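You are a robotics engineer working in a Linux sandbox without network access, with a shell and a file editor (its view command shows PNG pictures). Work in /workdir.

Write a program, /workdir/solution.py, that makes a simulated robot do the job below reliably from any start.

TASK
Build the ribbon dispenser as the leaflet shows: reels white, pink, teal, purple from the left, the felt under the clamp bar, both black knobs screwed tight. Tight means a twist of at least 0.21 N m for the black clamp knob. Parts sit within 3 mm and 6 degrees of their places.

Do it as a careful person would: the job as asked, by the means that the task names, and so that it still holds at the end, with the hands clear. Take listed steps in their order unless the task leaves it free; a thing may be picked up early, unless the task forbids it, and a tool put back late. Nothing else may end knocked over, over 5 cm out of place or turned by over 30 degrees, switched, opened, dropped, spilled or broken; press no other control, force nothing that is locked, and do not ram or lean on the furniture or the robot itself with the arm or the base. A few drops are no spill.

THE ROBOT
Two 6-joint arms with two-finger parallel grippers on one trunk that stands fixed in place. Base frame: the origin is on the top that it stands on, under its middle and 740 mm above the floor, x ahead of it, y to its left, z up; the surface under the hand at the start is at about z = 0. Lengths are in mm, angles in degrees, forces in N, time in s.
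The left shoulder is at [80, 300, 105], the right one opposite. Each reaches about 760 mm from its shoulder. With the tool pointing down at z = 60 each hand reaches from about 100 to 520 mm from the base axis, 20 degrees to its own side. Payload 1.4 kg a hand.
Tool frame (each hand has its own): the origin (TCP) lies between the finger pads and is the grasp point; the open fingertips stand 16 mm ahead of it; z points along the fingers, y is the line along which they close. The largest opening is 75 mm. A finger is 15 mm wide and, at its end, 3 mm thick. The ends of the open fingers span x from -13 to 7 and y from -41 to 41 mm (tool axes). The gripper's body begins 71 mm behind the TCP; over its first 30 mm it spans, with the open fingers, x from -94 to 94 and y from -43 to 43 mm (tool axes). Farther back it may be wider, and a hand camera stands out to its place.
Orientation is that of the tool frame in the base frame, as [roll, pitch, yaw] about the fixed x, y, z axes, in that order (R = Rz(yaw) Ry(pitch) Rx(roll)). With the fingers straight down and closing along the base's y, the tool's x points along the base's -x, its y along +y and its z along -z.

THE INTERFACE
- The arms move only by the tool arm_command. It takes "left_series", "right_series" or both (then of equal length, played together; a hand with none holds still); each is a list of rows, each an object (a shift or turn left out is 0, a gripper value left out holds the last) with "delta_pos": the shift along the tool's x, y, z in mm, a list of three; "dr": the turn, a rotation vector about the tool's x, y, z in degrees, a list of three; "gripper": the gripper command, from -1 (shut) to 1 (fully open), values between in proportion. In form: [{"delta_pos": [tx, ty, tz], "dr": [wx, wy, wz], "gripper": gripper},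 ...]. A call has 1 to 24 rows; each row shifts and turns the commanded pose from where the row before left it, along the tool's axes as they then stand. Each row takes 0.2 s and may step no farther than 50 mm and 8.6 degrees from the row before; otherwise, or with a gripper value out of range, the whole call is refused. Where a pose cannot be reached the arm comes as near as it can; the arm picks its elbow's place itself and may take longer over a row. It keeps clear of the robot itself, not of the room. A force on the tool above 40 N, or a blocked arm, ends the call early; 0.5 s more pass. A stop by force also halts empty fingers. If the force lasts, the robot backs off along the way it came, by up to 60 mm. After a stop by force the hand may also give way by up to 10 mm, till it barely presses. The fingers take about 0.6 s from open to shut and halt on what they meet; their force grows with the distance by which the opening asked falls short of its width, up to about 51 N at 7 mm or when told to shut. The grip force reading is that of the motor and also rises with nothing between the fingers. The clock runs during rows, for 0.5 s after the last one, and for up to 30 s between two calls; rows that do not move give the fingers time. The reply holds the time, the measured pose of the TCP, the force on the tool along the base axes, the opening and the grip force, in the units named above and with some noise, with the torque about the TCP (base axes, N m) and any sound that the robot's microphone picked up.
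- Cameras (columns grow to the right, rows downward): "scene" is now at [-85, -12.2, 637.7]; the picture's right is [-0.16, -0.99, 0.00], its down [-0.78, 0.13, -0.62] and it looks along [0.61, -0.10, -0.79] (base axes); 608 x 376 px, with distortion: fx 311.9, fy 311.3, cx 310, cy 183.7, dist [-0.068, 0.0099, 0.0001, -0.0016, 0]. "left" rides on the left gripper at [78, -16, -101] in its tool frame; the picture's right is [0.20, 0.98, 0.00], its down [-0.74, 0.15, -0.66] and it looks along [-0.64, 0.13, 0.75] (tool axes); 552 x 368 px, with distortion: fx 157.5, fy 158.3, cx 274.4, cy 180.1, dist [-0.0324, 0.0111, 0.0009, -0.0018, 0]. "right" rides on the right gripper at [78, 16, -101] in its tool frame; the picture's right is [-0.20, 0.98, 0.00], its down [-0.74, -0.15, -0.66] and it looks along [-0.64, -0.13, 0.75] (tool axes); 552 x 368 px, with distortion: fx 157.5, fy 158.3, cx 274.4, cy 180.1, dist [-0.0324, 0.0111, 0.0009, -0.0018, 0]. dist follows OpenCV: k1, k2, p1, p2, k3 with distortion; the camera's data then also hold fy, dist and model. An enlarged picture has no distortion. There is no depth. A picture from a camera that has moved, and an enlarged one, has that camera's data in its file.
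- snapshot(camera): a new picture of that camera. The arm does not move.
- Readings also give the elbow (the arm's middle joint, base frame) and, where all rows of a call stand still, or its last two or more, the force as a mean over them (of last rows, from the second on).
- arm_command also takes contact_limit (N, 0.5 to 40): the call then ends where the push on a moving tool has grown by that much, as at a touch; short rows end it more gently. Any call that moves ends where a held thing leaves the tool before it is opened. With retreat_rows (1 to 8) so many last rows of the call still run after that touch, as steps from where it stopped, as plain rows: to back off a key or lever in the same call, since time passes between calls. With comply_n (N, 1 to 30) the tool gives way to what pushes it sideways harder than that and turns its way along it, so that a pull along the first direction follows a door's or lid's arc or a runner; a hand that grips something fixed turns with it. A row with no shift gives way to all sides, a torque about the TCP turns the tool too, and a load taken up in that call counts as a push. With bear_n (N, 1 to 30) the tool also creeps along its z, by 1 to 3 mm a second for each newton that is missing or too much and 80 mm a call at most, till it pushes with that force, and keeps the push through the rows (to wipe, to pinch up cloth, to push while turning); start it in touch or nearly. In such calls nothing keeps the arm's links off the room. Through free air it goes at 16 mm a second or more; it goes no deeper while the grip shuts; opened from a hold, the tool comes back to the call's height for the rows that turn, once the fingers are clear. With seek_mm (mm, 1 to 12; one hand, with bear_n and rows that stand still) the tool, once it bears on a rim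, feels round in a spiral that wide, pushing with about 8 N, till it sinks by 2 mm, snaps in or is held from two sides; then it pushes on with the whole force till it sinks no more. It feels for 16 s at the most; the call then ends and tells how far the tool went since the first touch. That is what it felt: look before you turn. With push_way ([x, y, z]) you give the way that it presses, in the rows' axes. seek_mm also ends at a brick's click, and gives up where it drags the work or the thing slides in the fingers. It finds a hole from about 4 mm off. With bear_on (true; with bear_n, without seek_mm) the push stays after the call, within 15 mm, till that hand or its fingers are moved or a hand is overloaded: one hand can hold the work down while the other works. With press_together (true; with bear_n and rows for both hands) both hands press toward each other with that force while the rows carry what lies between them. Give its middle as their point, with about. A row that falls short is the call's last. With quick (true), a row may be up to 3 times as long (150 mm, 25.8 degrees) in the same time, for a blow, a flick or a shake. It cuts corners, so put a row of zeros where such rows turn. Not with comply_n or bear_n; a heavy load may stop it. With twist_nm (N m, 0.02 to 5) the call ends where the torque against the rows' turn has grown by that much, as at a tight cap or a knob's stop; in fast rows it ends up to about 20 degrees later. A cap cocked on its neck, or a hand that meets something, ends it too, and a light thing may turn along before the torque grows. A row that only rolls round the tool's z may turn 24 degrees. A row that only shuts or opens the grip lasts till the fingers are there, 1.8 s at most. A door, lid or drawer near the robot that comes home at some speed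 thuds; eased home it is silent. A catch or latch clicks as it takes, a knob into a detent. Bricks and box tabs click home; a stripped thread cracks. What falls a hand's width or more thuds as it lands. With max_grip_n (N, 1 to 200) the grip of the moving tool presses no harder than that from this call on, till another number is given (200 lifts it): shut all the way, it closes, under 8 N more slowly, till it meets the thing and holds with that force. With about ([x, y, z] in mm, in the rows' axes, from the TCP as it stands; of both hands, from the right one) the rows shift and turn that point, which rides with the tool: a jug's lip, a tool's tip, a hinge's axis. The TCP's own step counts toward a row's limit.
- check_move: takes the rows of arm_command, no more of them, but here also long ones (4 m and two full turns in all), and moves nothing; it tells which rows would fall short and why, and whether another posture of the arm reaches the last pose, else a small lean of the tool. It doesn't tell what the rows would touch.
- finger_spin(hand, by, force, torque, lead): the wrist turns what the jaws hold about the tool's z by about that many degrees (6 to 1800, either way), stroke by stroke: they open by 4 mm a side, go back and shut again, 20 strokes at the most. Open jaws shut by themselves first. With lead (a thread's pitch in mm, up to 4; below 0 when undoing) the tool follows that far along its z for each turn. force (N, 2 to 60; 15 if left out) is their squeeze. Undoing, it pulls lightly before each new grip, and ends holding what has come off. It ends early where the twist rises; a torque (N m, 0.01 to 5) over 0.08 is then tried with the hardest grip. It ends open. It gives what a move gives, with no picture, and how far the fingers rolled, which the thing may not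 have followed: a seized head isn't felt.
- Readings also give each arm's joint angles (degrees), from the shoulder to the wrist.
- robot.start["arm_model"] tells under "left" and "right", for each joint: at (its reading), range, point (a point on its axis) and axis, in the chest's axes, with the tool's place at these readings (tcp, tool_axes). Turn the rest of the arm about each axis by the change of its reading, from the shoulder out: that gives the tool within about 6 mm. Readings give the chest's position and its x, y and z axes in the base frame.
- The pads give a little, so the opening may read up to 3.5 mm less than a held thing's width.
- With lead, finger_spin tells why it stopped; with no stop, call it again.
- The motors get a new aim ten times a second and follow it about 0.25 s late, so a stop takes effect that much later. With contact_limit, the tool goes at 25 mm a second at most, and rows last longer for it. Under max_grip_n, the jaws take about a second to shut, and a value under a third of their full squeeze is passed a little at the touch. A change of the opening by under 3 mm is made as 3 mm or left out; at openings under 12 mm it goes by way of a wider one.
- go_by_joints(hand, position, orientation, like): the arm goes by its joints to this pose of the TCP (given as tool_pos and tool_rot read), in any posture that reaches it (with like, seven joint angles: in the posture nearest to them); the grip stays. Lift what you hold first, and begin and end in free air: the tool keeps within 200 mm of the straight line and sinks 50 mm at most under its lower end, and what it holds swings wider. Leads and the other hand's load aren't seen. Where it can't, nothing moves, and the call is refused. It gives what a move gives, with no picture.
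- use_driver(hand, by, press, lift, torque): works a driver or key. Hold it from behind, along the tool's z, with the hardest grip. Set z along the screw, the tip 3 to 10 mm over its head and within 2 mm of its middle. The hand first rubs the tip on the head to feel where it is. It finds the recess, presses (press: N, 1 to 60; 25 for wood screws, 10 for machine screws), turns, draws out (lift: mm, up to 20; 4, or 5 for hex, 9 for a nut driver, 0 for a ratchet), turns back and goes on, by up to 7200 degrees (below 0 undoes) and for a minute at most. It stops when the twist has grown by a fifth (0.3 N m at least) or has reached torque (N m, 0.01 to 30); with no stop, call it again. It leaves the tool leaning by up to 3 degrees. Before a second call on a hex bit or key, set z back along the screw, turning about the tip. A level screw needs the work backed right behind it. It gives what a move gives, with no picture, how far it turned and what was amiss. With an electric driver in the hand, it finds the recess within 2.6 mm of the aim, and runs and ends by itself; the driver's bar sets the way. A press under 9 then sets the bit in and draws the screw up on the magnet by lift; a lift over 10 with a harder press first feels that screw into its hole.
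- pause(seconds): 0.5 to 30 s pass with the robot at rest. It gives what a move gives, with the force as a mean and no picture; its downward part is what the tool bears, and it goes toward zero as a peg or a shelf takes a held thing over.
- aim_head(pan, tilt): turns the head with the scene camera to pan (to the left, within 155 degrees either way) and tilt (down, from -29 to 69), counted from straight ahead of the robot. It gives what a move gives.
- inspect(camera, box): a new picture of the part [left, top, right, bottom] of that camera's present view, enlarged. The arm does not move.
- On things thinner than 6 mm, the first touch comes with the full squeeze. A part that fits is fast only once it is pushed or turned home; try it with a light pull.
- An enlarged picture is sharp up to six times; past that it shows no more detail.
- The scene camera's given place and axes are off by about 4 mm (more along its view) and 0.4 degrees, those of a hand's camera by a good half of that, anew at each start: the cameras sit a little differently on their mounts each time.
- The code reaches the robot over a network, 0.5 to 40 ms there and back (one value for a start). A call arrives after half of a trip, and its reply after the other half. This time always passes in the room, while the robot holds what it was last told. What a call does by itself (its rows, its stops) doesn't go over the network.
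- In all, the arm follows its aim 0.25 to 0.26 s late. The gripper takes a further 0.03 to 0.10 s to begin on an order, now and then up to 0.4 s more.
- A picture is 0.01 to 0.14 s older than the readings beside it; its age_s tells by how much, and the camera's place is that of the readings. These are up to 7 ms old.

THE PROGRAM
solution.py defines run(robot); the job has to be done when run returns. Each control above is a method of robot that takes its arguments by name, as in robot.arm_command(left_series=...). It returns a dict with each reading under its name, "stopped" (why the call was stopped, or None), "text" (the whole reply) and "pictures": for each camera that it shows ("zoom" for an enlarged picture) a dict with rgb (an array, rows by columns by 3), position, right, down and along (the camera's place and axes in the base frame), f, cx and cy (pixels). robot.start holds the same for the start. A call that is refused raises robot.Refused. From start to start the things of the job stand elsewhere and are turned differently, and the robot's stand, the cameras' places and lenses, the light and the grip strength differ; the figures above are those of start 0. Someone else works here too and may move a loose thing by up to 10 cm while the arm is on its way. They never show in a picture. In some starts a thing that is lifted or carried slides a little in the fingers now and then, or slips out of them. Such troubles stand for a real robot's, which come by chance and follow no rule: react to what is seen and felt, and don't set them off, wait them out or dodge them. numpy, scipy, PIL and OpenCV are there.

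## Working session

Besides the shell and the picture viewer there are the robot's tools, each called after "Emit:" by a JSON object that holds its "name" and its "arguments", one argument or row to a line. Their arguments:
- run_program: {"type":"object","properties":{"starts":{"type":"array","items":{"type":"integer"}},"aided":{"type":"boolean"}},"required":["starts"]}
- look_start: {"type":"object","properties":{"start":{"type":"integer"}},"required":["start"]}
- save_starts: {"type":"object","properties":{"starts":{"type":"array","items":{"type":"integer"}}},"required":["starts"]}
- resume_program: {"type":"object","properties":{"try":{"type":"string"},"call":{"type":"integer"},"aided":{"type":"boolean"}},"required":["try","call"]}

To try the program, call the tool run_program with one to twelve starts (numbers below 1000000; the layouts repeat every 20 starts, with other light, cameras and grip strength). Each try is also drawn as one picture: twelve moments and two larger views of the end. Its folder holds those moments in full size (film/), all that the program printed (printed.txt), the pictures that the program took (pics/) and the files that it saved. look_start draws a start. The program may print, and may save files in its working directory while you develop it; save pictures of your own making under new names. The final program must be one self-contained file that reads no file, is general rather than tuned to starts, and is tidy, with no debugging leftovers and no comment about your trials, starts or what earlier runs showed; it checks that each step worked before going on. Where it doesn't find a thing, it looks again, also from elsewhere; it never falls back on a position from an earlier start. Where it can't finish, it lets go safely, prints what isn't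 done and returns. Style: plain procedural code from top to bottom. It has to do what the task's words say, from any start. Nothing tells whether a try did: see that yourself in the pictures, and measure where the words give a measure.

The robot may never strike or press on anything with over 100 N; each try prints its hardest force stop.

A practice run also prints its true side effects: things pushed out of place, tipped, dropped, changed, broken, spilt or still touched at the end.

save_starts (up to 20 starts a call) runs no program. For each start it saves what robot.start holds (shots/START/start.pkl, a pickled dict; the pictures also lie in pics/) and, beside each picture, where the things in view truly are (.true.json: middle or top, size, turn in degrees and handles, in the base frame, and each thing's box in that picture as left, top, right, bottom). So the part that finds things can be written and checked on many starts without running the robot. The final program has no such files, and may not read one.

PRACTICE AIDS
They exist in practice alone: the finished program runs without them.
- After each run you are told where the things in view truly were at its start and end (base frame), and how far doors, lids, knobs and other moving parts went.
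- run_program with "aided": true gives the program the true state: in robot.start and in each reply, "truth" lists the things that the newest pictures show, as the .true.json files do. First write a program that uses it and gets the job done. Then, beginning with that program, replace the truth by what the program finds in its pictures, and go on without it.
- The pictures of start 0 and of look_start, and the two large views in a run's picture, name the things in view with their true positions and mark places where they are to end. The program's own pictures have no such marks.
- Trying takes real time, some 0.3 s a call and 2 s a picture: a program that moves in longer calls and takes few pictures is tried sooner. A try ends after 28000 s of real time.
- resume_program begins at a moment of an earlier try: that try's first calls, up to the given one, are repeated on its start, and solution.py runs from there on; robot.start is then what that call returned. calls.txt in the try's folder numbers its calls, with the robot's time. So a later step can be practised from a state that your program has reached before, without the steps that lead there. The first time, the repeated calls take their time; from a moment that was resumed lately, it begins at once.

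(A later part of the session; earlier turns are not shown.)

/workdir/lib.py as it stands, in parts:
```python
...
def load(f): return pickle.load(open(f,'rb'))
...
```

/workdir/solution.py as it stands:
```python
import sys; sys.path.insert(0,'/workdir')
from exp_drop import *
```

Emit:
{"name": "run_program", "arguments": {
  "starts": [0,1,2,3,4,5,6,8],
  "aided": true
}}

```text
start 0: the program ran to its end; ended at 332 s after 303 calls; force stops 0; side effects: none; picture: runs/034_start0/film.png
truly, at the start (base frame, mm): wooden upright middle [385.0, 336.0, 47.0], turned -90.0 degrees; wooden upright middle [385.0, 290.0, 47.0], turned -90.0 degrees; wooden upright middle [386.0, 244.0, 47.0], turned -90.0 degrees; wooden upright middle [386.0, 198.0, 47.0], turned -90.0 degrees; wooden upright middle [386.0, 152.0, 47.0], turned -90.0 degrees; white lace reel middle [383.0, -320.0, 34.0], turned 2.0 degrees; pink ribbon reel middle [287.0, -414.0, 34.0], turned 2.0 degrees; teal ribbon reel middle [387.0, -410.0, 34.0], turned 2.0 degrees; purple ribbon reel middle [283.0, -324.0, 34.0], turned 2.0 degrees; green felt strip middle [241.0, 244.0, 19.0], turned -90.0 degrees; silver clamp bar middle [296.0, 244.0, 20.0], turned -90.0 degrees; black clamp knob middle [314.0, -262.0, 15.0], turned -170.0 degrees; black clamp knob middle [408.0, -225.0, 15.0], turned -130.0 degrees; board of uprights middle [331.0, 244.0, 8.0], turned -90.0 degrees; board of reels middle [334.0, -342.0, 7.0], turned -88.0 degrees; small pink lace top middle [602.0, 277.0, 31.0], its own corners (two of the hem, then the upper outer ends) [[618.0, 350.0, 10.0], [666.0, 185.0, 2.0], [597.0, 252.0, 1.0], [583.0, 273.0, 1.0]], the middle of its top edge [662.0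, 247.0, 2.0], 15% lying open
truly, at the end (base frame, mm): wooden upright middle [351.0, 39.0, 75.0], turned -91.0 degrees; wooden upright middle [358.0, 76.0, 30.0], turned -66.0 degrees; wooden upright middle [344.0, -60.0, 51.0], turned -90.0 degrees; wooden upright middle [344.0, -101.0, 51.0], turned -90.0 degrees; wooden upright middle [344.0, -149.0, 51.0], turned -90.0 degrees; white lace reel middle [379.0, -291.0, 34.0], turned -178.0 degrees; pink ribbon reel middle [287.0, -414.0, 34.0], turned 2.0 degrees; teal ribbon reel middle [343.0, -124.0, 71.0], turned 47.0 degrees; purple ribbon reel middle [283.0, -324.0, 34.0], turned 2.0 degrees; green felt strip middle [238.0, 244.0, 19.0], turned -90.0 degrees; silver clamp bar middle [296.0, 244.0, 20.0], turned -90.0 degrees; black clamp knob middle [314.0, -262.0, 15.0], turned -170.0 degrees; black clamp knob middle [406.0, -226.0, 15.0], turned -129.0 degrees; dispenser base middle [314.0, -60.0, 25.0], turned -90.0 degrees; board of reels middle [334.0, -342.0, 7.0], turned -88.0 degrees; board of uprights middle [331.0, 244.0, 8.0], turned -90.0 degrees

start 1: the program ran to its end; ended at 270 s after 252 calls; force stops 0; side effects: none; picture: runs/034_start1/film.png
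truly, at the start (base frame, mm): wooden upright middle [405.0, 322.0, 47.0], turned -93.0 degrees; wooden upright middle [403.0, 276.0, 47.0], turned -93.0 degrees; wooden upright middle [401.0, 230.0, 47.0], turned -93.0 degrees; wooden upright middle [398.0, 184.0, 47.0], turned -93.0 degrees; wooden upright middle [396.0, 138.0, 47.0], turned -93.0 degrees; white lace reel middle [379.0, -312.0, 34.0], turned 7.0 degrees; pink ribbon reel middle [291.0, -413.0, 34.0], turned 7.0 degrees; teal ribbon reel middle [390.0, -401.0, 34.0], turned 7.0 degrees; purple ribbon reel middle [280.0, -324.0, 34.0], turned 7.0 degrees; green felt strip middle [256.0, 237.0, 19.0], turned -93.0 degrees; silver clamp bar middle [311.0, 234.0, 20.0], turned -93.0 degrees; black clamp knob middle [172.0, -248.0, 7.0], turned 124.0 degrees; black clamp knob middle [360.0, -243.0, 15.0], turned -83.0 degrees; board of uprights middle [346.0, 232.0, 8.0], turned -93.0 degrees; board of reels middle [332.0, -338.0, 7.0], turned -83.0 degrees; small pink lace top middle [602.0, 277.0, 31.0], its own corners (two of the hem, then the upper outer ends) [[618.0, 350.0, 10.0], [666.0, 185.0, 2.0], [597.0, 252.0, 1.0], [583.0, 273.0, 1.0]], the middle of its top edge [662.0, 247.0, 2.0], 15% lying open
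truly, at the end (base frame, mm): wooden upright middle [405.0, 322.0, 47.0], turned -93.0 degrees; wooden upright middle [403.0, 276.0, 47.0], turned -93.0 degrees; wooden upright middle [386.0, 131.0, 22.0], turned 98.0 degrees; wooden upright middle [359.0, -12.0, 63.0], turned -92.0 degrees; wooden upright middle [344.0, -147.0, 51.0], turned -90.0 degrees; white lace reel middle [379.0, -312.0, 34.0], turned 7.0 degrees; pink ribbon reel middle [339.0, -82.0, 50.0], turned -179.0 degrees; teal ribbon reel middle [390.0, -401.0, 34.0], turned 7.0 degrees; purple ribbon reel middle [293.0, -290.0, 34.0], turned -174.0 degrees; green felt strip middle [256.0, 237.0, 19.0], turned -93.0 degrees; silver clamp bar middle [307.0, 229.0, 20.0], turned -93.0 degrees; black clamp knob middle [172.0, -248.0, 7.0], turned 124.0 degrees; black clamp knob middle [253.0, -207.0, 7.0], turned -40.0 degrees; board of reels middle [332.0, -338.0, 7.0], turned -83.0 degrees; dispenser base middle [314.0, -60.0, 25.0], turned -90.0 degrees; board of uprights middle [346.0, 232.0, 8.0], turned -93.0 degrees

start 2: the program ran to its end; ended at 336 s after 307 calls; force stops 0; side effects: none; picture: runs/034_start2/film.png
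truly, at the start (base frame, mm): wooden upright middle [326.0, 324.0, 47.0], turned -85.0 degrees; wooden upright middle [330.0, 278.0, 47.0], turned -85.0 degrees; wooden upright middle [334.0, 232.0, 47.0], turned -85.0 degrees; wooden upright middle [338.0, 186.0, 47.0], turned -85.0 degrees; wooden upright middle [342.0, 140.0, 47.0], turned -85.0 degrees; white lace reel middle [325.0, -325.0, 34.0], turned 0.0 degrees; teal ribbon reel middle [325.0, -415.0, 34.0], turned 0.0 degrees; purple ribbon reel middle [225.0, -325.0, 34.0], turned 0.0 degrees; green felt strip middle [190.0, 219.0, 19.0], turned -85.0 degrees; silver clamp bar middle [245.0, 224.0, 20.0], turned -85.0 degrees; black clamp knob middle [129.0, -247.0, 7.0], turned 57.0 degrees; black clamp knob middle [306.0, -246.0, 15.0], turned 47.0 degrees; board of uprights middle [279.0, 227.0, 8.0], turned -85.0 degrees; small pink lace top middle [552.0, 277.0, 31.0], its own corners (two of the hem, then the upper outer ends) [[568.0, 350.0, 10.0], [616.0, 185.0, 2.0], [547.0, 252.0, 1.0], [533.0, 273.0, 1.0]], the middle of its top edge [612.0, 247.0, 2.0], 15% lying open; board of reels middle [275.0, -345.0, 7.0], turned -90.0 degrees; green shorts middle [546.0, -388.0, 37.0], its own corners (two of the hem, then the upper outer ends) [[508.0, -364.0, 1.0], [527.0, -450.0, 2.0], [577.0, -412.0, 2.0], [592.0, -363.0, 1.0]], the middle of its top edge [638.0, -382.0, 6.0], 24% lying open
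truly, at the end (base frame, mm): wooden upright middle [270.0, 98.0, 30.0], turned -138.0 degrees; wooden upright middle [321.0, 173.0, 22.0], turned 139.0 degrees; wooden upright middle [294.0, -60.0, 51.0], turned -90.0 degrees; wooden upright middle [294.0, -103.0, 51.0], turned -90.0 degrees; wooden upright middle [294.0, -147.0, 51.0], turned -90.0 degrees; white lace reel middle [307.0, -106.0, 116.0], turned 180.0 degrees; pink ribbon reel middle [225.0, -415.0, 34.0], turned 0.0 degrees; teal ribbon reel middle [323.0, -374.0, 34.0], turned -180.0 degrees; purple ribbon reel middle [225.0, -325.0, 34.0], turned 0.0 degrees; green felt strip middle [213.0, -8.0, 45.0], turned -89.0 degrees; silver clamp bar middle [244.0, 224.0, 20.0], turned -85.0 degrees; black clamp knob middle [129.0, -247.0, 7.0], turned 57.0 degrees; black clamp knob middle [303.0, -247.0, 15.0], turned 47.0 degrees; dispenser base middle [264.0, -60.0, 25.0], turned -90.0 degrees; board of reels middle [275.0, -345.0, 7.0], turned -90.0 degrees; board of uprights middle [279.0, 227.0, 8.0], turned -85.0 degrees

start 3: the program ran to its end; ended at 306 s after 290 calls; force stops 0; side effects: none; picture: runs/034_start3/film.png
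truly, at the start (base frame, mm): wooden upright middle [327.0, 237.0, 47.0], turned -86.0 degrees; wooden upright middle [330.0, 191.0, 47.0], turned -86.0 degrees; wooden upright middle [333.0, 145.0, 47.0], turned -86.0 degrees; wooden upright middle [336.0, 99.0, 47.0], turned -86.0 degrees; wooden upright middle [339.0, 53.0, 47.0], turned -86.0 degrees; white lace reel middle [325.0, -425.0, 34.0], turned 0.0 degrees; pink ribbon reel middle [225.0, -515.0, 34.0], turned 0.0 degrees; teal ribbon reel middle [325.0, -515.0, 34.0], turned 0.0 degrees; green felt strip middle [188.0, 136.0, 19.0], turned -86.0 degrees; silver clamp bar middle [243.0, 140.0, 20.0], turned -86.0 degrees; black clamp knob middle [292.0, -336.0, 15.0], turned -99.0 degrees; black clamp knob middle [350.0, -363.0, 15.0], turned -68.0 degrees; purple sock middle [546.0, 307.0, 19.0], its own corners (two of the hem, then the upper outer ends) [[492.0, 277.0, 3.0], [598.0, 326.0, 1.0], [564.0, 342.0, 2.0], [551.0, 343.0, 7.0]], the middle of its top edge [566.0, 320.0, 51.0], 38% lying open; dispenser leaflet middle [526.0, -148.0, 133.0], turned -87.0 degrees; purple sock middle [553.0, 377.0, 16.0], its own corners (two of the hem, then the upper outer ends) [[488.0, 361.0, 3.0], [571.0, 411.0, 9.0], [540.0, 426.0, 2.0], [585.0, 416.0, 19.0]], the middle of its top edge [586.0, 362.0, 15.0], 40% lying open; small pink lace top middle [552.0, 177.0, 31.0], its own corners (two of the hem, then the upper outer ends) [[568.0, 250.0, 10.0], [616.0, 85.0, 2.0], [547.0, 152.0, 1.0], [533.0, 173.0, 1.0]], the middle of its top edge [612.0, 147.0, 2.0], 15% lying open
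truly, at the end (base frame, mm): wooden upright middle [325.0, 213.0, 51.0], turned -87.0 degrees; wooden upright middle [329.0, 185.0, 51.0], turned -86.0 degrees; wooden upright middle [294.0, -160.0, 51.0], turned -90.0 degrees; wooden upright middle [294.0, -204.0, 51.0], turned -90.0 degrees; wooden upright middle [294.0, -247.0, 51.0], turned -90.0 degrees; white lace reel middle [325.0, -425.0, 34.0], turned 0.0 degrees; pink ribbon reel middle [225.0, -515.0, 34.0], turned 0.0 degrees; teal ribbon reel middle [325.0, -515.0, 34.0], turned 0.0 degrees; purple ribbon reel middle [225.0, -425.0, 34.0], turned -164.0 degrees; green felt strip middle [188.0, 136.0, 19.0], turned -86.0 degrees; silver clamp bar middle [255.0, -83.0, 28.0], turned -102.0 degrees; black clamp knob middle [265.0, -299.0, 7.0], turned -98.0 degrees; black clamp knob middle [350.0, -363.0, 15.0], turned -68.0 degrees; board of uprights middle [278.0, 142.0, 8.0], turned -86.0 degrees; board of reels middle [275.0, -445.0, 7.0], turned -90.0 degrees; small pink lace top middle [552.0, 177.0, 31.0], its own corners (two of the hem, then the upper outer ends) [[568.0, 250.0, 10.0], [616.0, 85.0, 2.0], [547.0, 152.0, 1.0], [533.0, 173.0, 1.0]], the middle of its top edge [612.0, 147.0, 2.0], 15% lying open

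start 4: the program ran to its end; ended at 314 s after 297 calls; force stops 0; side effects: none; picture: runs/034_start4/film.png
truly, at the start (base frame, mm): wooden upright middle [360.0, 282.0, 47.0], turned -95.0 degrees; wooden upright middle [356.0, 236.0, 47.0], turned -95.0 degrees; wooden upright middle [352.0, 190.0, 47.0], turned -95.0 degrees; wooden upright middle [348.0, 145.0, 47.0], turned -95.0 degrees; wooden upright middle [345.0, 99.0, 47.0], turned -95.0 degrees; white lace reel middle [323.0, -368.0, 34.0], turned 3.0 degrees; pink ribbon reel middle [228.0, -463.0, 34.0], turned 3.0 degrees; teal ribbon reel middle [328.0, -458.0, 34.0], turned 3.0 degrees; purple ribbon reel middle [223.0, -374.0, 34.0], turned 3.0 degrees; green felt strip middle [208.0, 202.0, 19.0], turned -95.0 degrees; silver clamp bar middle [262.0, 198.0, 20.0], turned -95.0 degrees; black clamp knob middle [262.0, -281.0, 15.0], turned -135.0 degrees; black clamp knob middle [348.0, -299.0, 15.0], turned -52.0 degrees; board of uprights middle [297.0, 195.0, 8.0], turned -95.0 degrees; small pink lace top middle [552.0, 227.0, 31.0], its own corners (two of the hem, then the upper outer ends) [[568.0, 300.0, 10.0], [616.0, 135.0, 2.0], [547.0, 202.0, 1.0], [533.0, 223.0, 1.0]], the middle of its top edge [612.0, 197.0, 2.0], 15% lying open; purple sock middle [546.0, 357.0, 19.0], its own corners (two of the hem, then the upper outer ends) [[492.0, 327.0, 3.0], [598.0, 376.0, 1.0], [564.0, 392.0, 2.0], [551.0, 393.0, 7.0]], the middle of its top edge [566.0, 370.0, 51.0], 38% lying open
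truly, at the end (base frame, mm): wooden upright middle [360.0, 282.0, 47.0], turned -95.0 degrees; wooden upright middle [320.0, 68.0, 47.0], turned -92.0 degrees; wooden upright middle [306.0, -108.0, 30.0], turned -33.0 degrees; wooden upright middle [294.0, -153.0, 51.0], turned -90.0 degrees; wooden upright middle [294.0, -197.0, 51.0], turned -90.0 degrees; white lace reel middle [318.0, -249.0, 31.0], turned -50.0 degrees; pink ribbon reel middle [228.0, -464.0, 34.0], turned 3.0 degrees; teal ribbon reel middle [322.0, -398.0, 34.0], turned -177.0 degrees; purple ribbon reel middle [223.0, -374.0, 34.0], turned 3.0 degrees; green felt strip middle [231.0, -105.0, 27.0], turned -90.0 degrees; silver clamp bar middle [262.0, 198.0, 20.0], turned -95.0 degrees; black clamp knob middle [273.0, -280.0, 15.0], turned -123.0 degrees; black clamp knob middle [349.0, -299.0, 15.0], turned -52.0 degrees; board of reels middle [274.0, -391.0, 7.0], turned -87.0 degrees; dispenser base middle [265.0, -110.0, 25.0], turned -90.0 degrees; green shorts middle [546.0, -438.0, 37.0], its own corners (two of the hem, then the upper outer ends) [[508.0, -414.0, 1.0], [527.0, -500.0, 2.0], [577.0, -462.0, 2.0], [592.0, -413.0, 1.0]], the middle of its top edge [638.0, -432.0, 6.0], 24% lying open

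start 5: the program ran to its end; ended at 310 s after 289 calls; force stops 0; side effects: none; picture: runs/034_start5/film.png
truly, at the start (base frame, mm): wooden upright middle [402.0, 329.0, 47.0], turned -92.0 degrees; wooden upright middle [400.0, 283.0, 47.0], turned -92.0 degrees; wooden upright middle [399.0, 237.0, 47.0], turned -92.0 degrees; wooden upright middle [398.0, 191.0, 47.0], turned -92.0 degrees; wooden upright middle [397.0, 145.0, 47.0], turned -92.0 degrees; white lace reel middle [374.0, -329.0, 34.0], turned 0.0 degrees; pink ribbon reel middle [274.0, -418.0, 34.0], turned 0.0 degrees; teal ribbon reel middle [374.0, -419.0, 34.0], turned 0.0 degrees; purple ribbon reel middle [274.0, -328.0, 34.0], turned 0.0 degrees; green felt strip middle [254.0, 241.0, 19.0], turned -92.0 degrees; silver clamp bar middle [309.0, 239.0, 20.0], turned -92.0 degrees; black clamp knob middle [265.0, -276.0, 15.0], turned -62.0 degrees; black clamp knob middle [390.0, -214.0, 11.0], turned -178.0 degrees; board of uprights middle [344.0, 238.0, 8.0], turned -92.0 degrees; board of reels middle [324.0, -348.0, 7.0], turned -90.0 degrees; small pink lace top middle [602.0, 277.0, 31.0], its own corners (two of the hem, then the upper outer ends) [[618.0, 350.0, 10.0], [666.0, 185.0, 2.0], [597.0, 252.0, 1.0], [583.0, 273.0, 1.0]], the middle of its top edge [662.0, 247.0, 2.0], 15% lying open
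truly, at the end (base frame, mm): wooden upright middle [402.0, 329.0, 47.0], turned -92.0 degrees; wooden upright middle [400.0, 283.0, 51.0], turned -92.0 degrees; wooden upright middle [344.0, -35.0, 30.0], turned -136.0 degrees; wooden upright middle [344.0, -100.0, 51.0], turned -90.0 degrees; wooden upright middle [344.0, -150.0, 51.0], turned -90.0 degrees; white lace reel middle [374.0, -329.0, 34.0], turned 0.0 degrees; pink ribbon reel middle [327.0, -125.0, 73.0], turned 145.0 degrees; teal ribbon reel middle [374.0, -419.0, 34.0], turned 0.0 degrees; purple ribbon reel middle [288.0, -350.0, 33.0], turned 144.0 degrees; green felt strip middle [254.0, 241.0, 19.0], turned -92.0 degrees; silver clamp bar middle [284.0, 129.0, 23.0], turned -91.0 degrees; black clamp knob middle [265.0, -276.0, 15.0], turned -62.0 degrees; black clamp knob middle [378.0, -232.0, 21.0], turned 160.0 degrees; board of reels middle [324.0, -348.0, 7.0], turned -90.0 degrees; dispenser base middle [315.0, -60.0, 25.0], turned -90.0 degrees; board of uprights middle [344.0, 238.0, 8.0], turned -92.0 degrees

start 6: the program ran to its end; ended at 264 s after 250 calls; force stops 0; side effects: none; picture: runs/034_start6/film.png
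truly, at the start (base frame, mm): wooden upright middle [389.0, 329.0, 47.0], turned -96.0 degrees; wooden upright middle [384.0, 284.0, 47.0], turned -96.0 degrees; wooden upright middle [380.0, 238.0, 47.0], turned -96.0 degrees; wooden upright middle [375.0, 192.0, 47.0], turned -96.0 degrees; wooden upright middle [370.0, 146.0, 47.0], turned -96.0 degrees; white lace reel middle [373.0, -309.0, 34.0], turned 0.0 degrees; pink ribbon reel middle [274.0, -399.0, 34.0], turned 0.0 degrees; teal ribbon reel middle [374.0, -399.0, 34.0], turned 0.0 degrees; purple ribbon reel middle [273.0, -309.0, 34.0], turned 0.0 degrees; green felt strip middle [235.0, 253.0, 19.0], turned -96.0 degrees; silver clamp bar middle [290.0, 247.0, 20.0], turned -96.0 degrees; black clamp knob middle [213.0, -254.0, 11.0], turned 29.0 degrees; black clamp knob middle [363.0, -239.0, 15.0], turned -90.0 degrees; board of uprights middle [325.0, 243.0, 8.0], turned -96.0 degrees; board of reels middle [323.0, -329.0, 7.0], turned -90.0 degrees; small pink lace top middle [602.0, 277.0, 31.0], its own corners (two of the hem, then the upper outer ends) [[618.0, 350.0, 10.0], [666.0, 185.0, 2.0], [597.0, 252.0, 1.0], [583.0, 273.0, 1.0]], the middle of its top edge [662.0, 247.0, 2.0], 15% lying open
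truly, at the end (base frame, mm): wooden upright middle [389.0, 329.0, 47.0], turned -96.0 degrees; wooden upright middle [384.0, 284.0, 47.0], turned -96.0 degrees; wooden upright middle [344.0, -60.0, 51.0], turned -90.0 degrees; wooden upright middle [375.0, -11.0, 30.0], turned -174.0 degrees; wooden upright middle [344.0, -147.0, 51.0], turned -90.0 degrees; white lace reel middle [364.0, -228.0, 34.0], turned -154.0 degrees; pink ribbon reel middle [274.0, -399.0, 34.0], turned 0.0 degrees; teal ribbon reel middle [363.0, -372.0, 29.0], turned 77.0 degrees; purple ribbon reel middle [273.0, -309.0, 34.0], turned 0.0 degrees; green felt strip middle [240.0, 173.0, 19.0], turned -94.0 degrees; silver clamp bar middle [290.0, 247.0, 20.0], turned -96.0 degrees; black clamp knob middle [213.0, -254.0, 11.0], turned 29.0 degrees; black clamp knob middle [341.0, -194.0, 19.0], turned -60.0 degrees; board of reels middle [323.0, -329.0, 7.0], turned -90.0 degrees; dispenser base middle [315.0, -60.0, 25.0], turned -90.0 degrees; board of uprights middle [325.0, 243.0, 8.0], turned -96.0 degrees

start 8: the program ran to its end; ended at 323 s after 287 calls; force stops 0; side effects: none; picture: runs/034_start8/film.png
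truly, at the start (base frame, mm): wooden upright middle [380.0, 327.0, 47.0], turned -88.0 degrees; wooden upright middle [381.0, 281.0, 47.0], turned -88.0 degrees; wooden upright middle [383.0, 235.0, 47.0], turned -88.0 degrees; wooden upright middle [384.0, 189.0, 47.0], turned -88.0 degrees; wooden upright middle [385.0, 143.0, 47.0], turned -88.0 degrees; white lace reel middle [375.0, -325.0, 34.0], turned 0.0 degrees; pink ribbon reel middle [275.0, -415.0, 34.0], turned 0.0 degrees; teal ribbon reel middle [375.0, -415.0, 34.0], turned 0.0 degrees; purple ribbon reel middle [275.0, -325.0, 34.0], turned 0.0 degrees; green felt strip middle [238.0, 231.0, 19.0], turned -88.0 degrees; silver clamp bar middle [293.0, 232.0, 20.0], turned -88.0 degrees; black clamp knob middle [272.0, -243.0, 15.0], turned -79.0 degrees; black clamp knob middle [410.0, -228.0, 15.0], turned -106.0 degrees; board of uprights middle [328.0, 233.0, 8.0], turned -88.0 degrees; board of reels middle [325.0, -345.0, 7.0], turned -90.0 degrees; small pink lace top middle [602.0, 277.0, 31.0], its own corners (two of the hem, then the upper outer ends) [[618.0, 350.0, 10.0], [666.0, 185.0, 2.0], [597.0, 252.0, 1.0], [583.0, 273.0, 1.0]], the middle of its top edge [662.0, 247.0, 2.0], 15% lying open
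truly, at the end (base frame, mm): wooden upright middle [380.0, 327.0, 47.0], turned -88.0 degrees; wooden upright middle [336.0, -1.0, 57.0], turned 69.0 degrees; wooden upright middle [375.0, 138.0, 22.0], turned 104.0 degrees; wooden upright middle [344.0, -103.0, 51.0], turned -90.0 degrees; wooden upright middle [344.0, -147.0, 51.0], turned -90.0 degrees; white lace reel middle [346.0, 29.0, 39.0], turned -104.0 degrees; pink ribbon reel middle [275.0, -415.0, 34.0], turned 0.0 degrees; teal ribbon reel middle [375.0, -325.0, 34.0], turned -180.0 degrees; purple ribbon reel middle [275.0, -325.0, 34.0], turned 0.0 degrees; green felt strip middle [241.0, 169.0, 19.0], turned -88.0 degrees; silver clamp bar middle [293.0, 232.0, 20.0], turned -88.0 degrees; black clamp knob middle [265.0, -22.0, 31.0], turned -79.0 degrees; black clamp knob middle [410.0, -228.0, 15.0], turned -106.0 degrees; board of reels middle [325.0, -345.0, 7.0], turned -90.0 degrees; dispenser base middle [314.0, -60.0, 25.0], turned -90.0 degrees; board of uprights middle [328.0, 233.0, 8.0], turned -88.0 degrees
```

```bash
cd /workdir; cp sol_034.py solution.py; grep -h "ERROR\|no overview" runs/034*/log.txt; cat > dv.py <<'E'
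import pickle,glob,cv2,numpy as np,sys
kind=sys.argv[1].split(','); ims=[]
for d in sorted(sum([glob.glob('runs/'+a+'*') for a in sys.argv[2:]],[])):
    for r in pickle.load(open(d+'/drops.pkl','rb')):
        if r['name'].split()[0] not in kind or not r['truth']: continue
        c=r['truth']['centre']; pair=[]
        for k in ('head','hand'):
            if not r[k]: pair.append(np.zeros((190,190,3),np.uint8)); continue
            im=cv2.imread(f"{d}/o/{r[k]:03d}.jpg"); v=pickle.load(open(f"{d}/o/{r[k]:03d}.pkl",'rb'))['view']
            cam=np.array([v['centre'][0]-40,760-v['centre'][1]]); h=v['focal'][0]
            p=cam+(np.array(c[:2])-cam)*h/(h-c[2]); s=1 if k=='head' else h/(h-c[2])*0.9
            M=np.array([[0,s,p[0]+40-95*s],[s,0,760-p[1]-95*s]]); M[0,1]=-s; M[0,2]=p[0]+40+95*s
            pair.append(cv2.warpAffine(im,M,(190,190),flags=cv2.WARP_INVERSE_MAP|cv2.INTER_LINEAR))
        im=np.hstack(pair); cv2.putText(im,f"{d[14:]}:{r['head']} {r['name']}",(3,14),0,0.5,(0,255,255),1); ims.append(im)
while len(ims)%4: ims.append(0*ims[0])
cv2.imwrite('/tmp/m.png',np.vstack([np.hstack(ims[i:i+4]) for i in range(0,len(ims),4)]))
E
python3 dv.py upright 034
```

```text
 305.8 ERROR ValueError('min() iterable argument is empty')
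 292.8 ERROR Failed('the left arm was stopped on its way')
```

View /tmp/m.png

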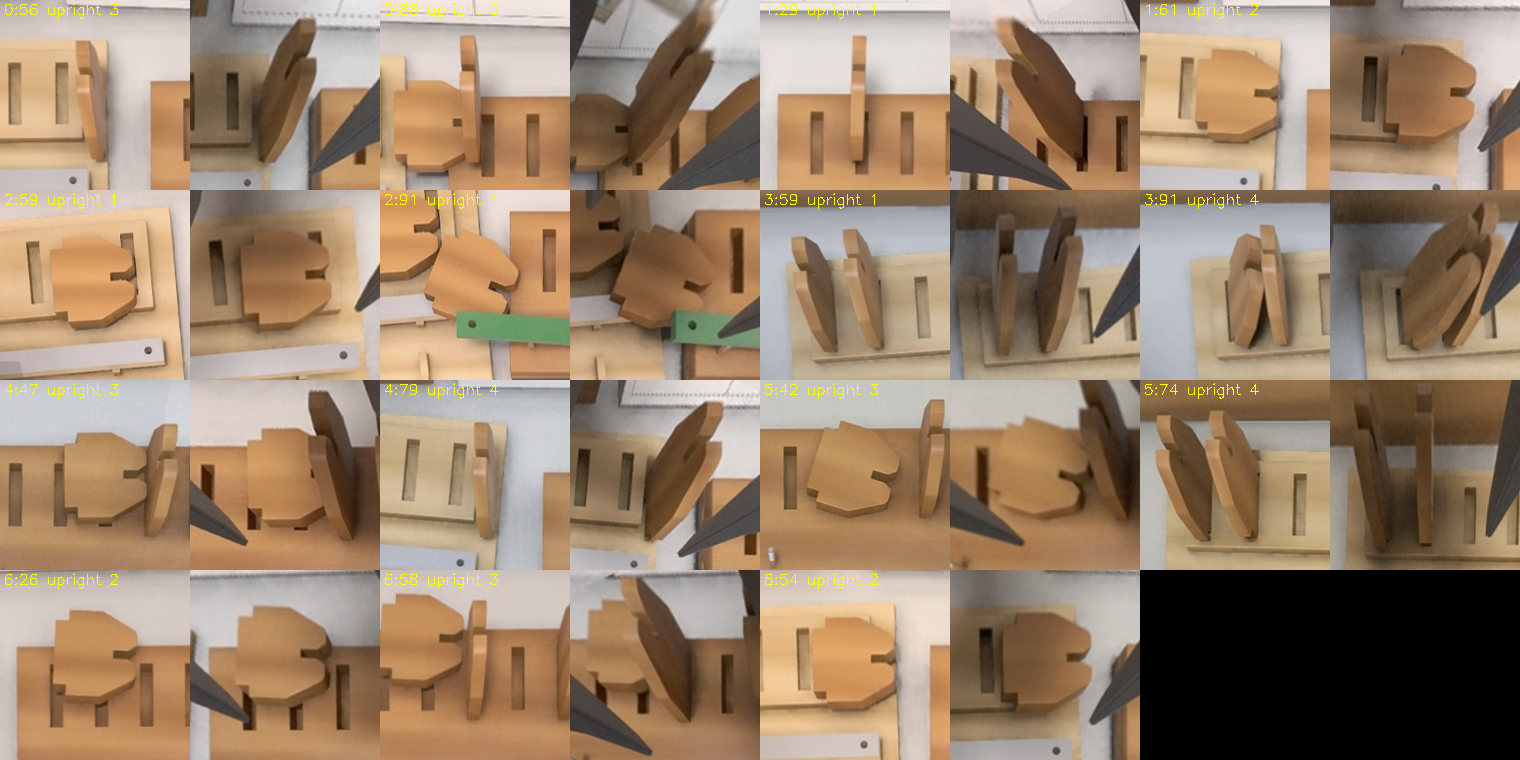

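```bash
cd /workdir && python3 dv.py white,pink,teal,purple,knob,felt,bar 034
```

```text
(no output)
```

View /tmp/m.png

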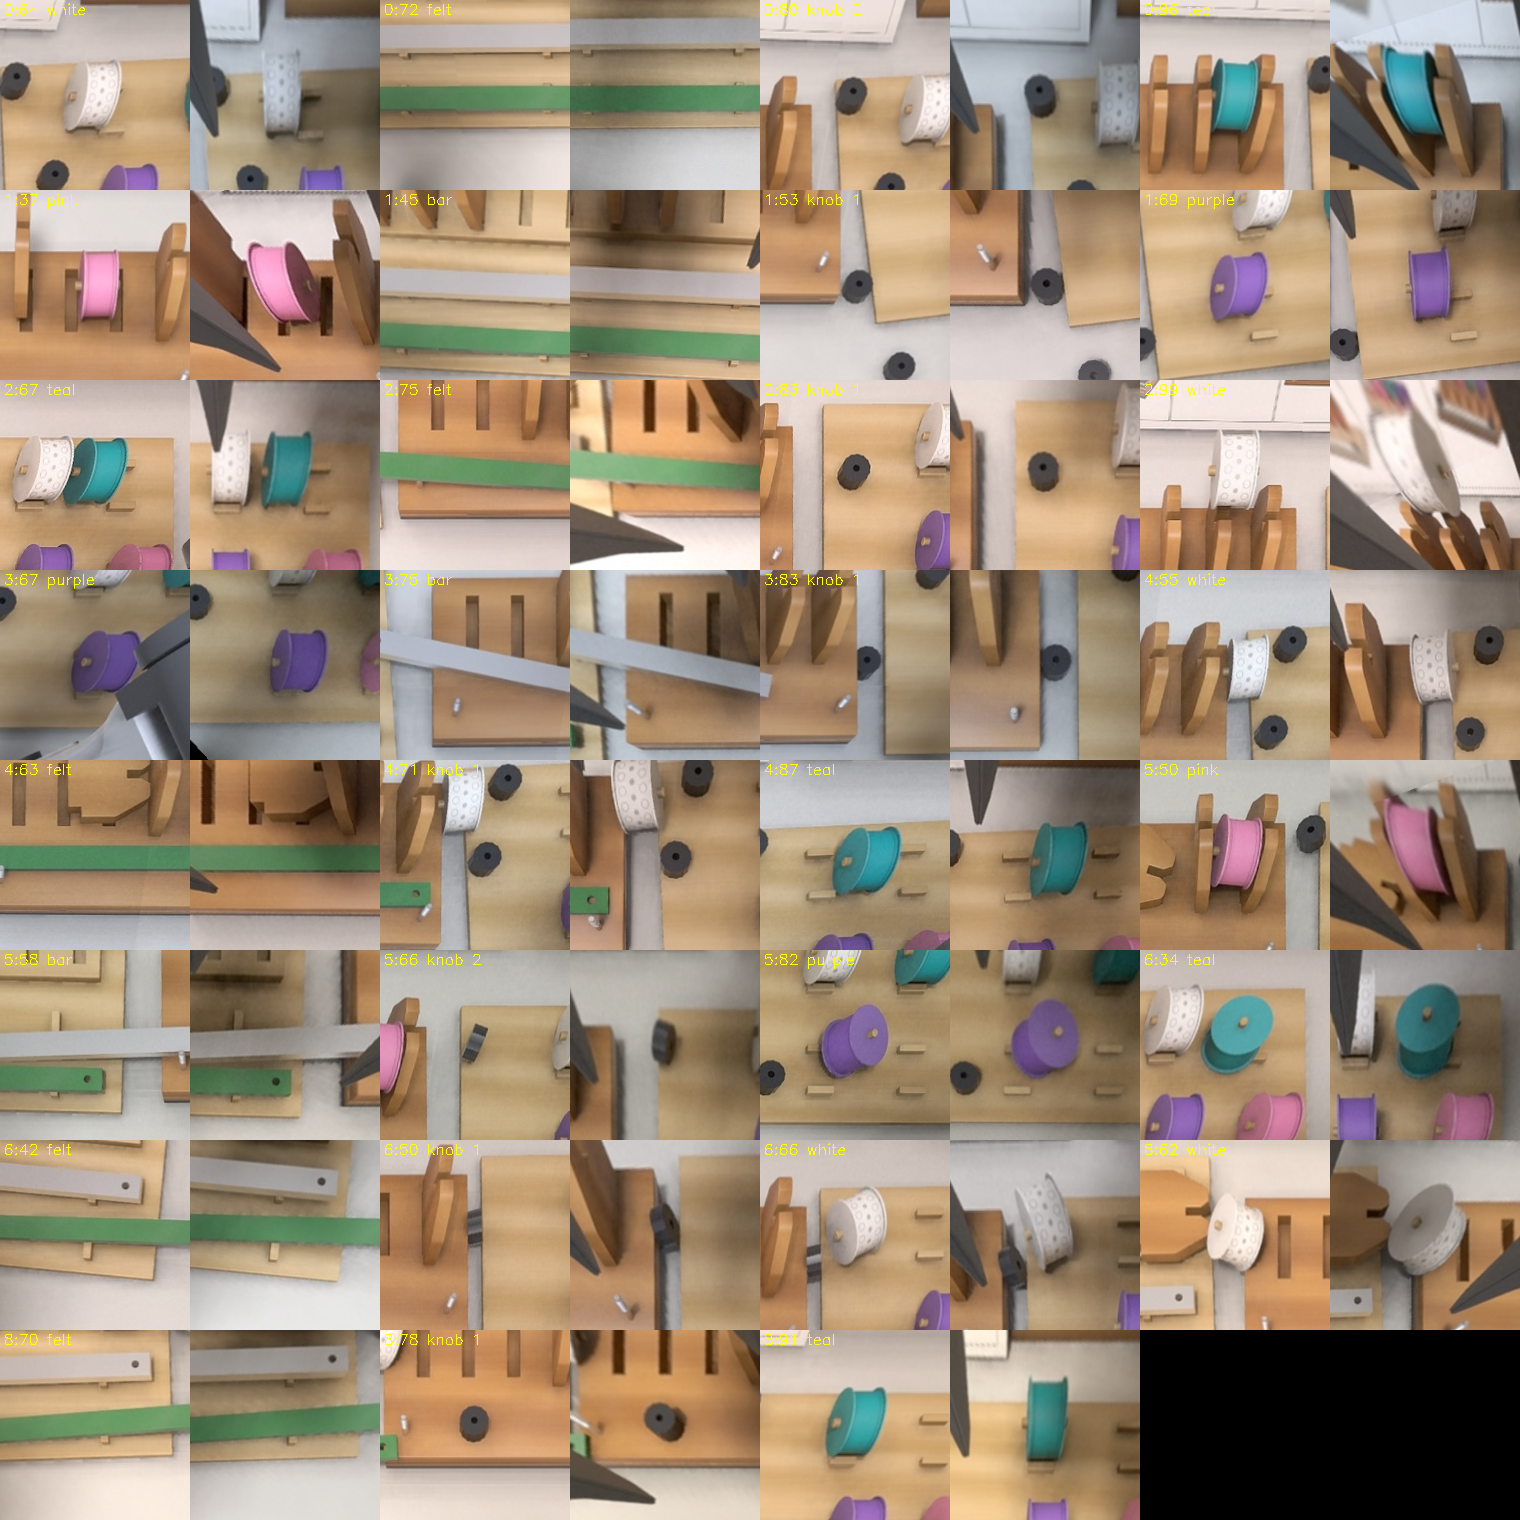

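```bash
cd /workdir && python3 - <<'E'
import cv2,pickle,numpy as np
ims=[]
for d in ('034_start3','034_start8','033_start67'):
    im=cv2.imread(f'runs/{d}/o/003.jpg')
    for x in range(0,700,100): cv2.line(im,(x+40,0),(x+40,1520),(0,200,255),1)
    for y in range(-700,701,100): cv2.line(im,(0,760-y),(720,760-y),(0,200,255) if y else (0,0,255),1)
    ims.append(cv2.resize(np.rot90(im).copy(),None,fx=0.6,fy=0.6,interpolation=cv2.INTER_AREA))
cv2.imwrite('/tmp/m.png',np.vstack(ims))
s=pickle.load(open('runs/034_start3/o/003.pkl','rb')); print(s['arms']['left']['range'],s['arms']['left']['at'])
E
```

```text
[[-148.  173.]
 [ -88.  118.]
 [   2.  175.]
 [ -88.   88.]
 [   2.  178.]
 [-118.  118.]] [ 0.38 25.81 76.45 79.04 89.79  0.49]
```

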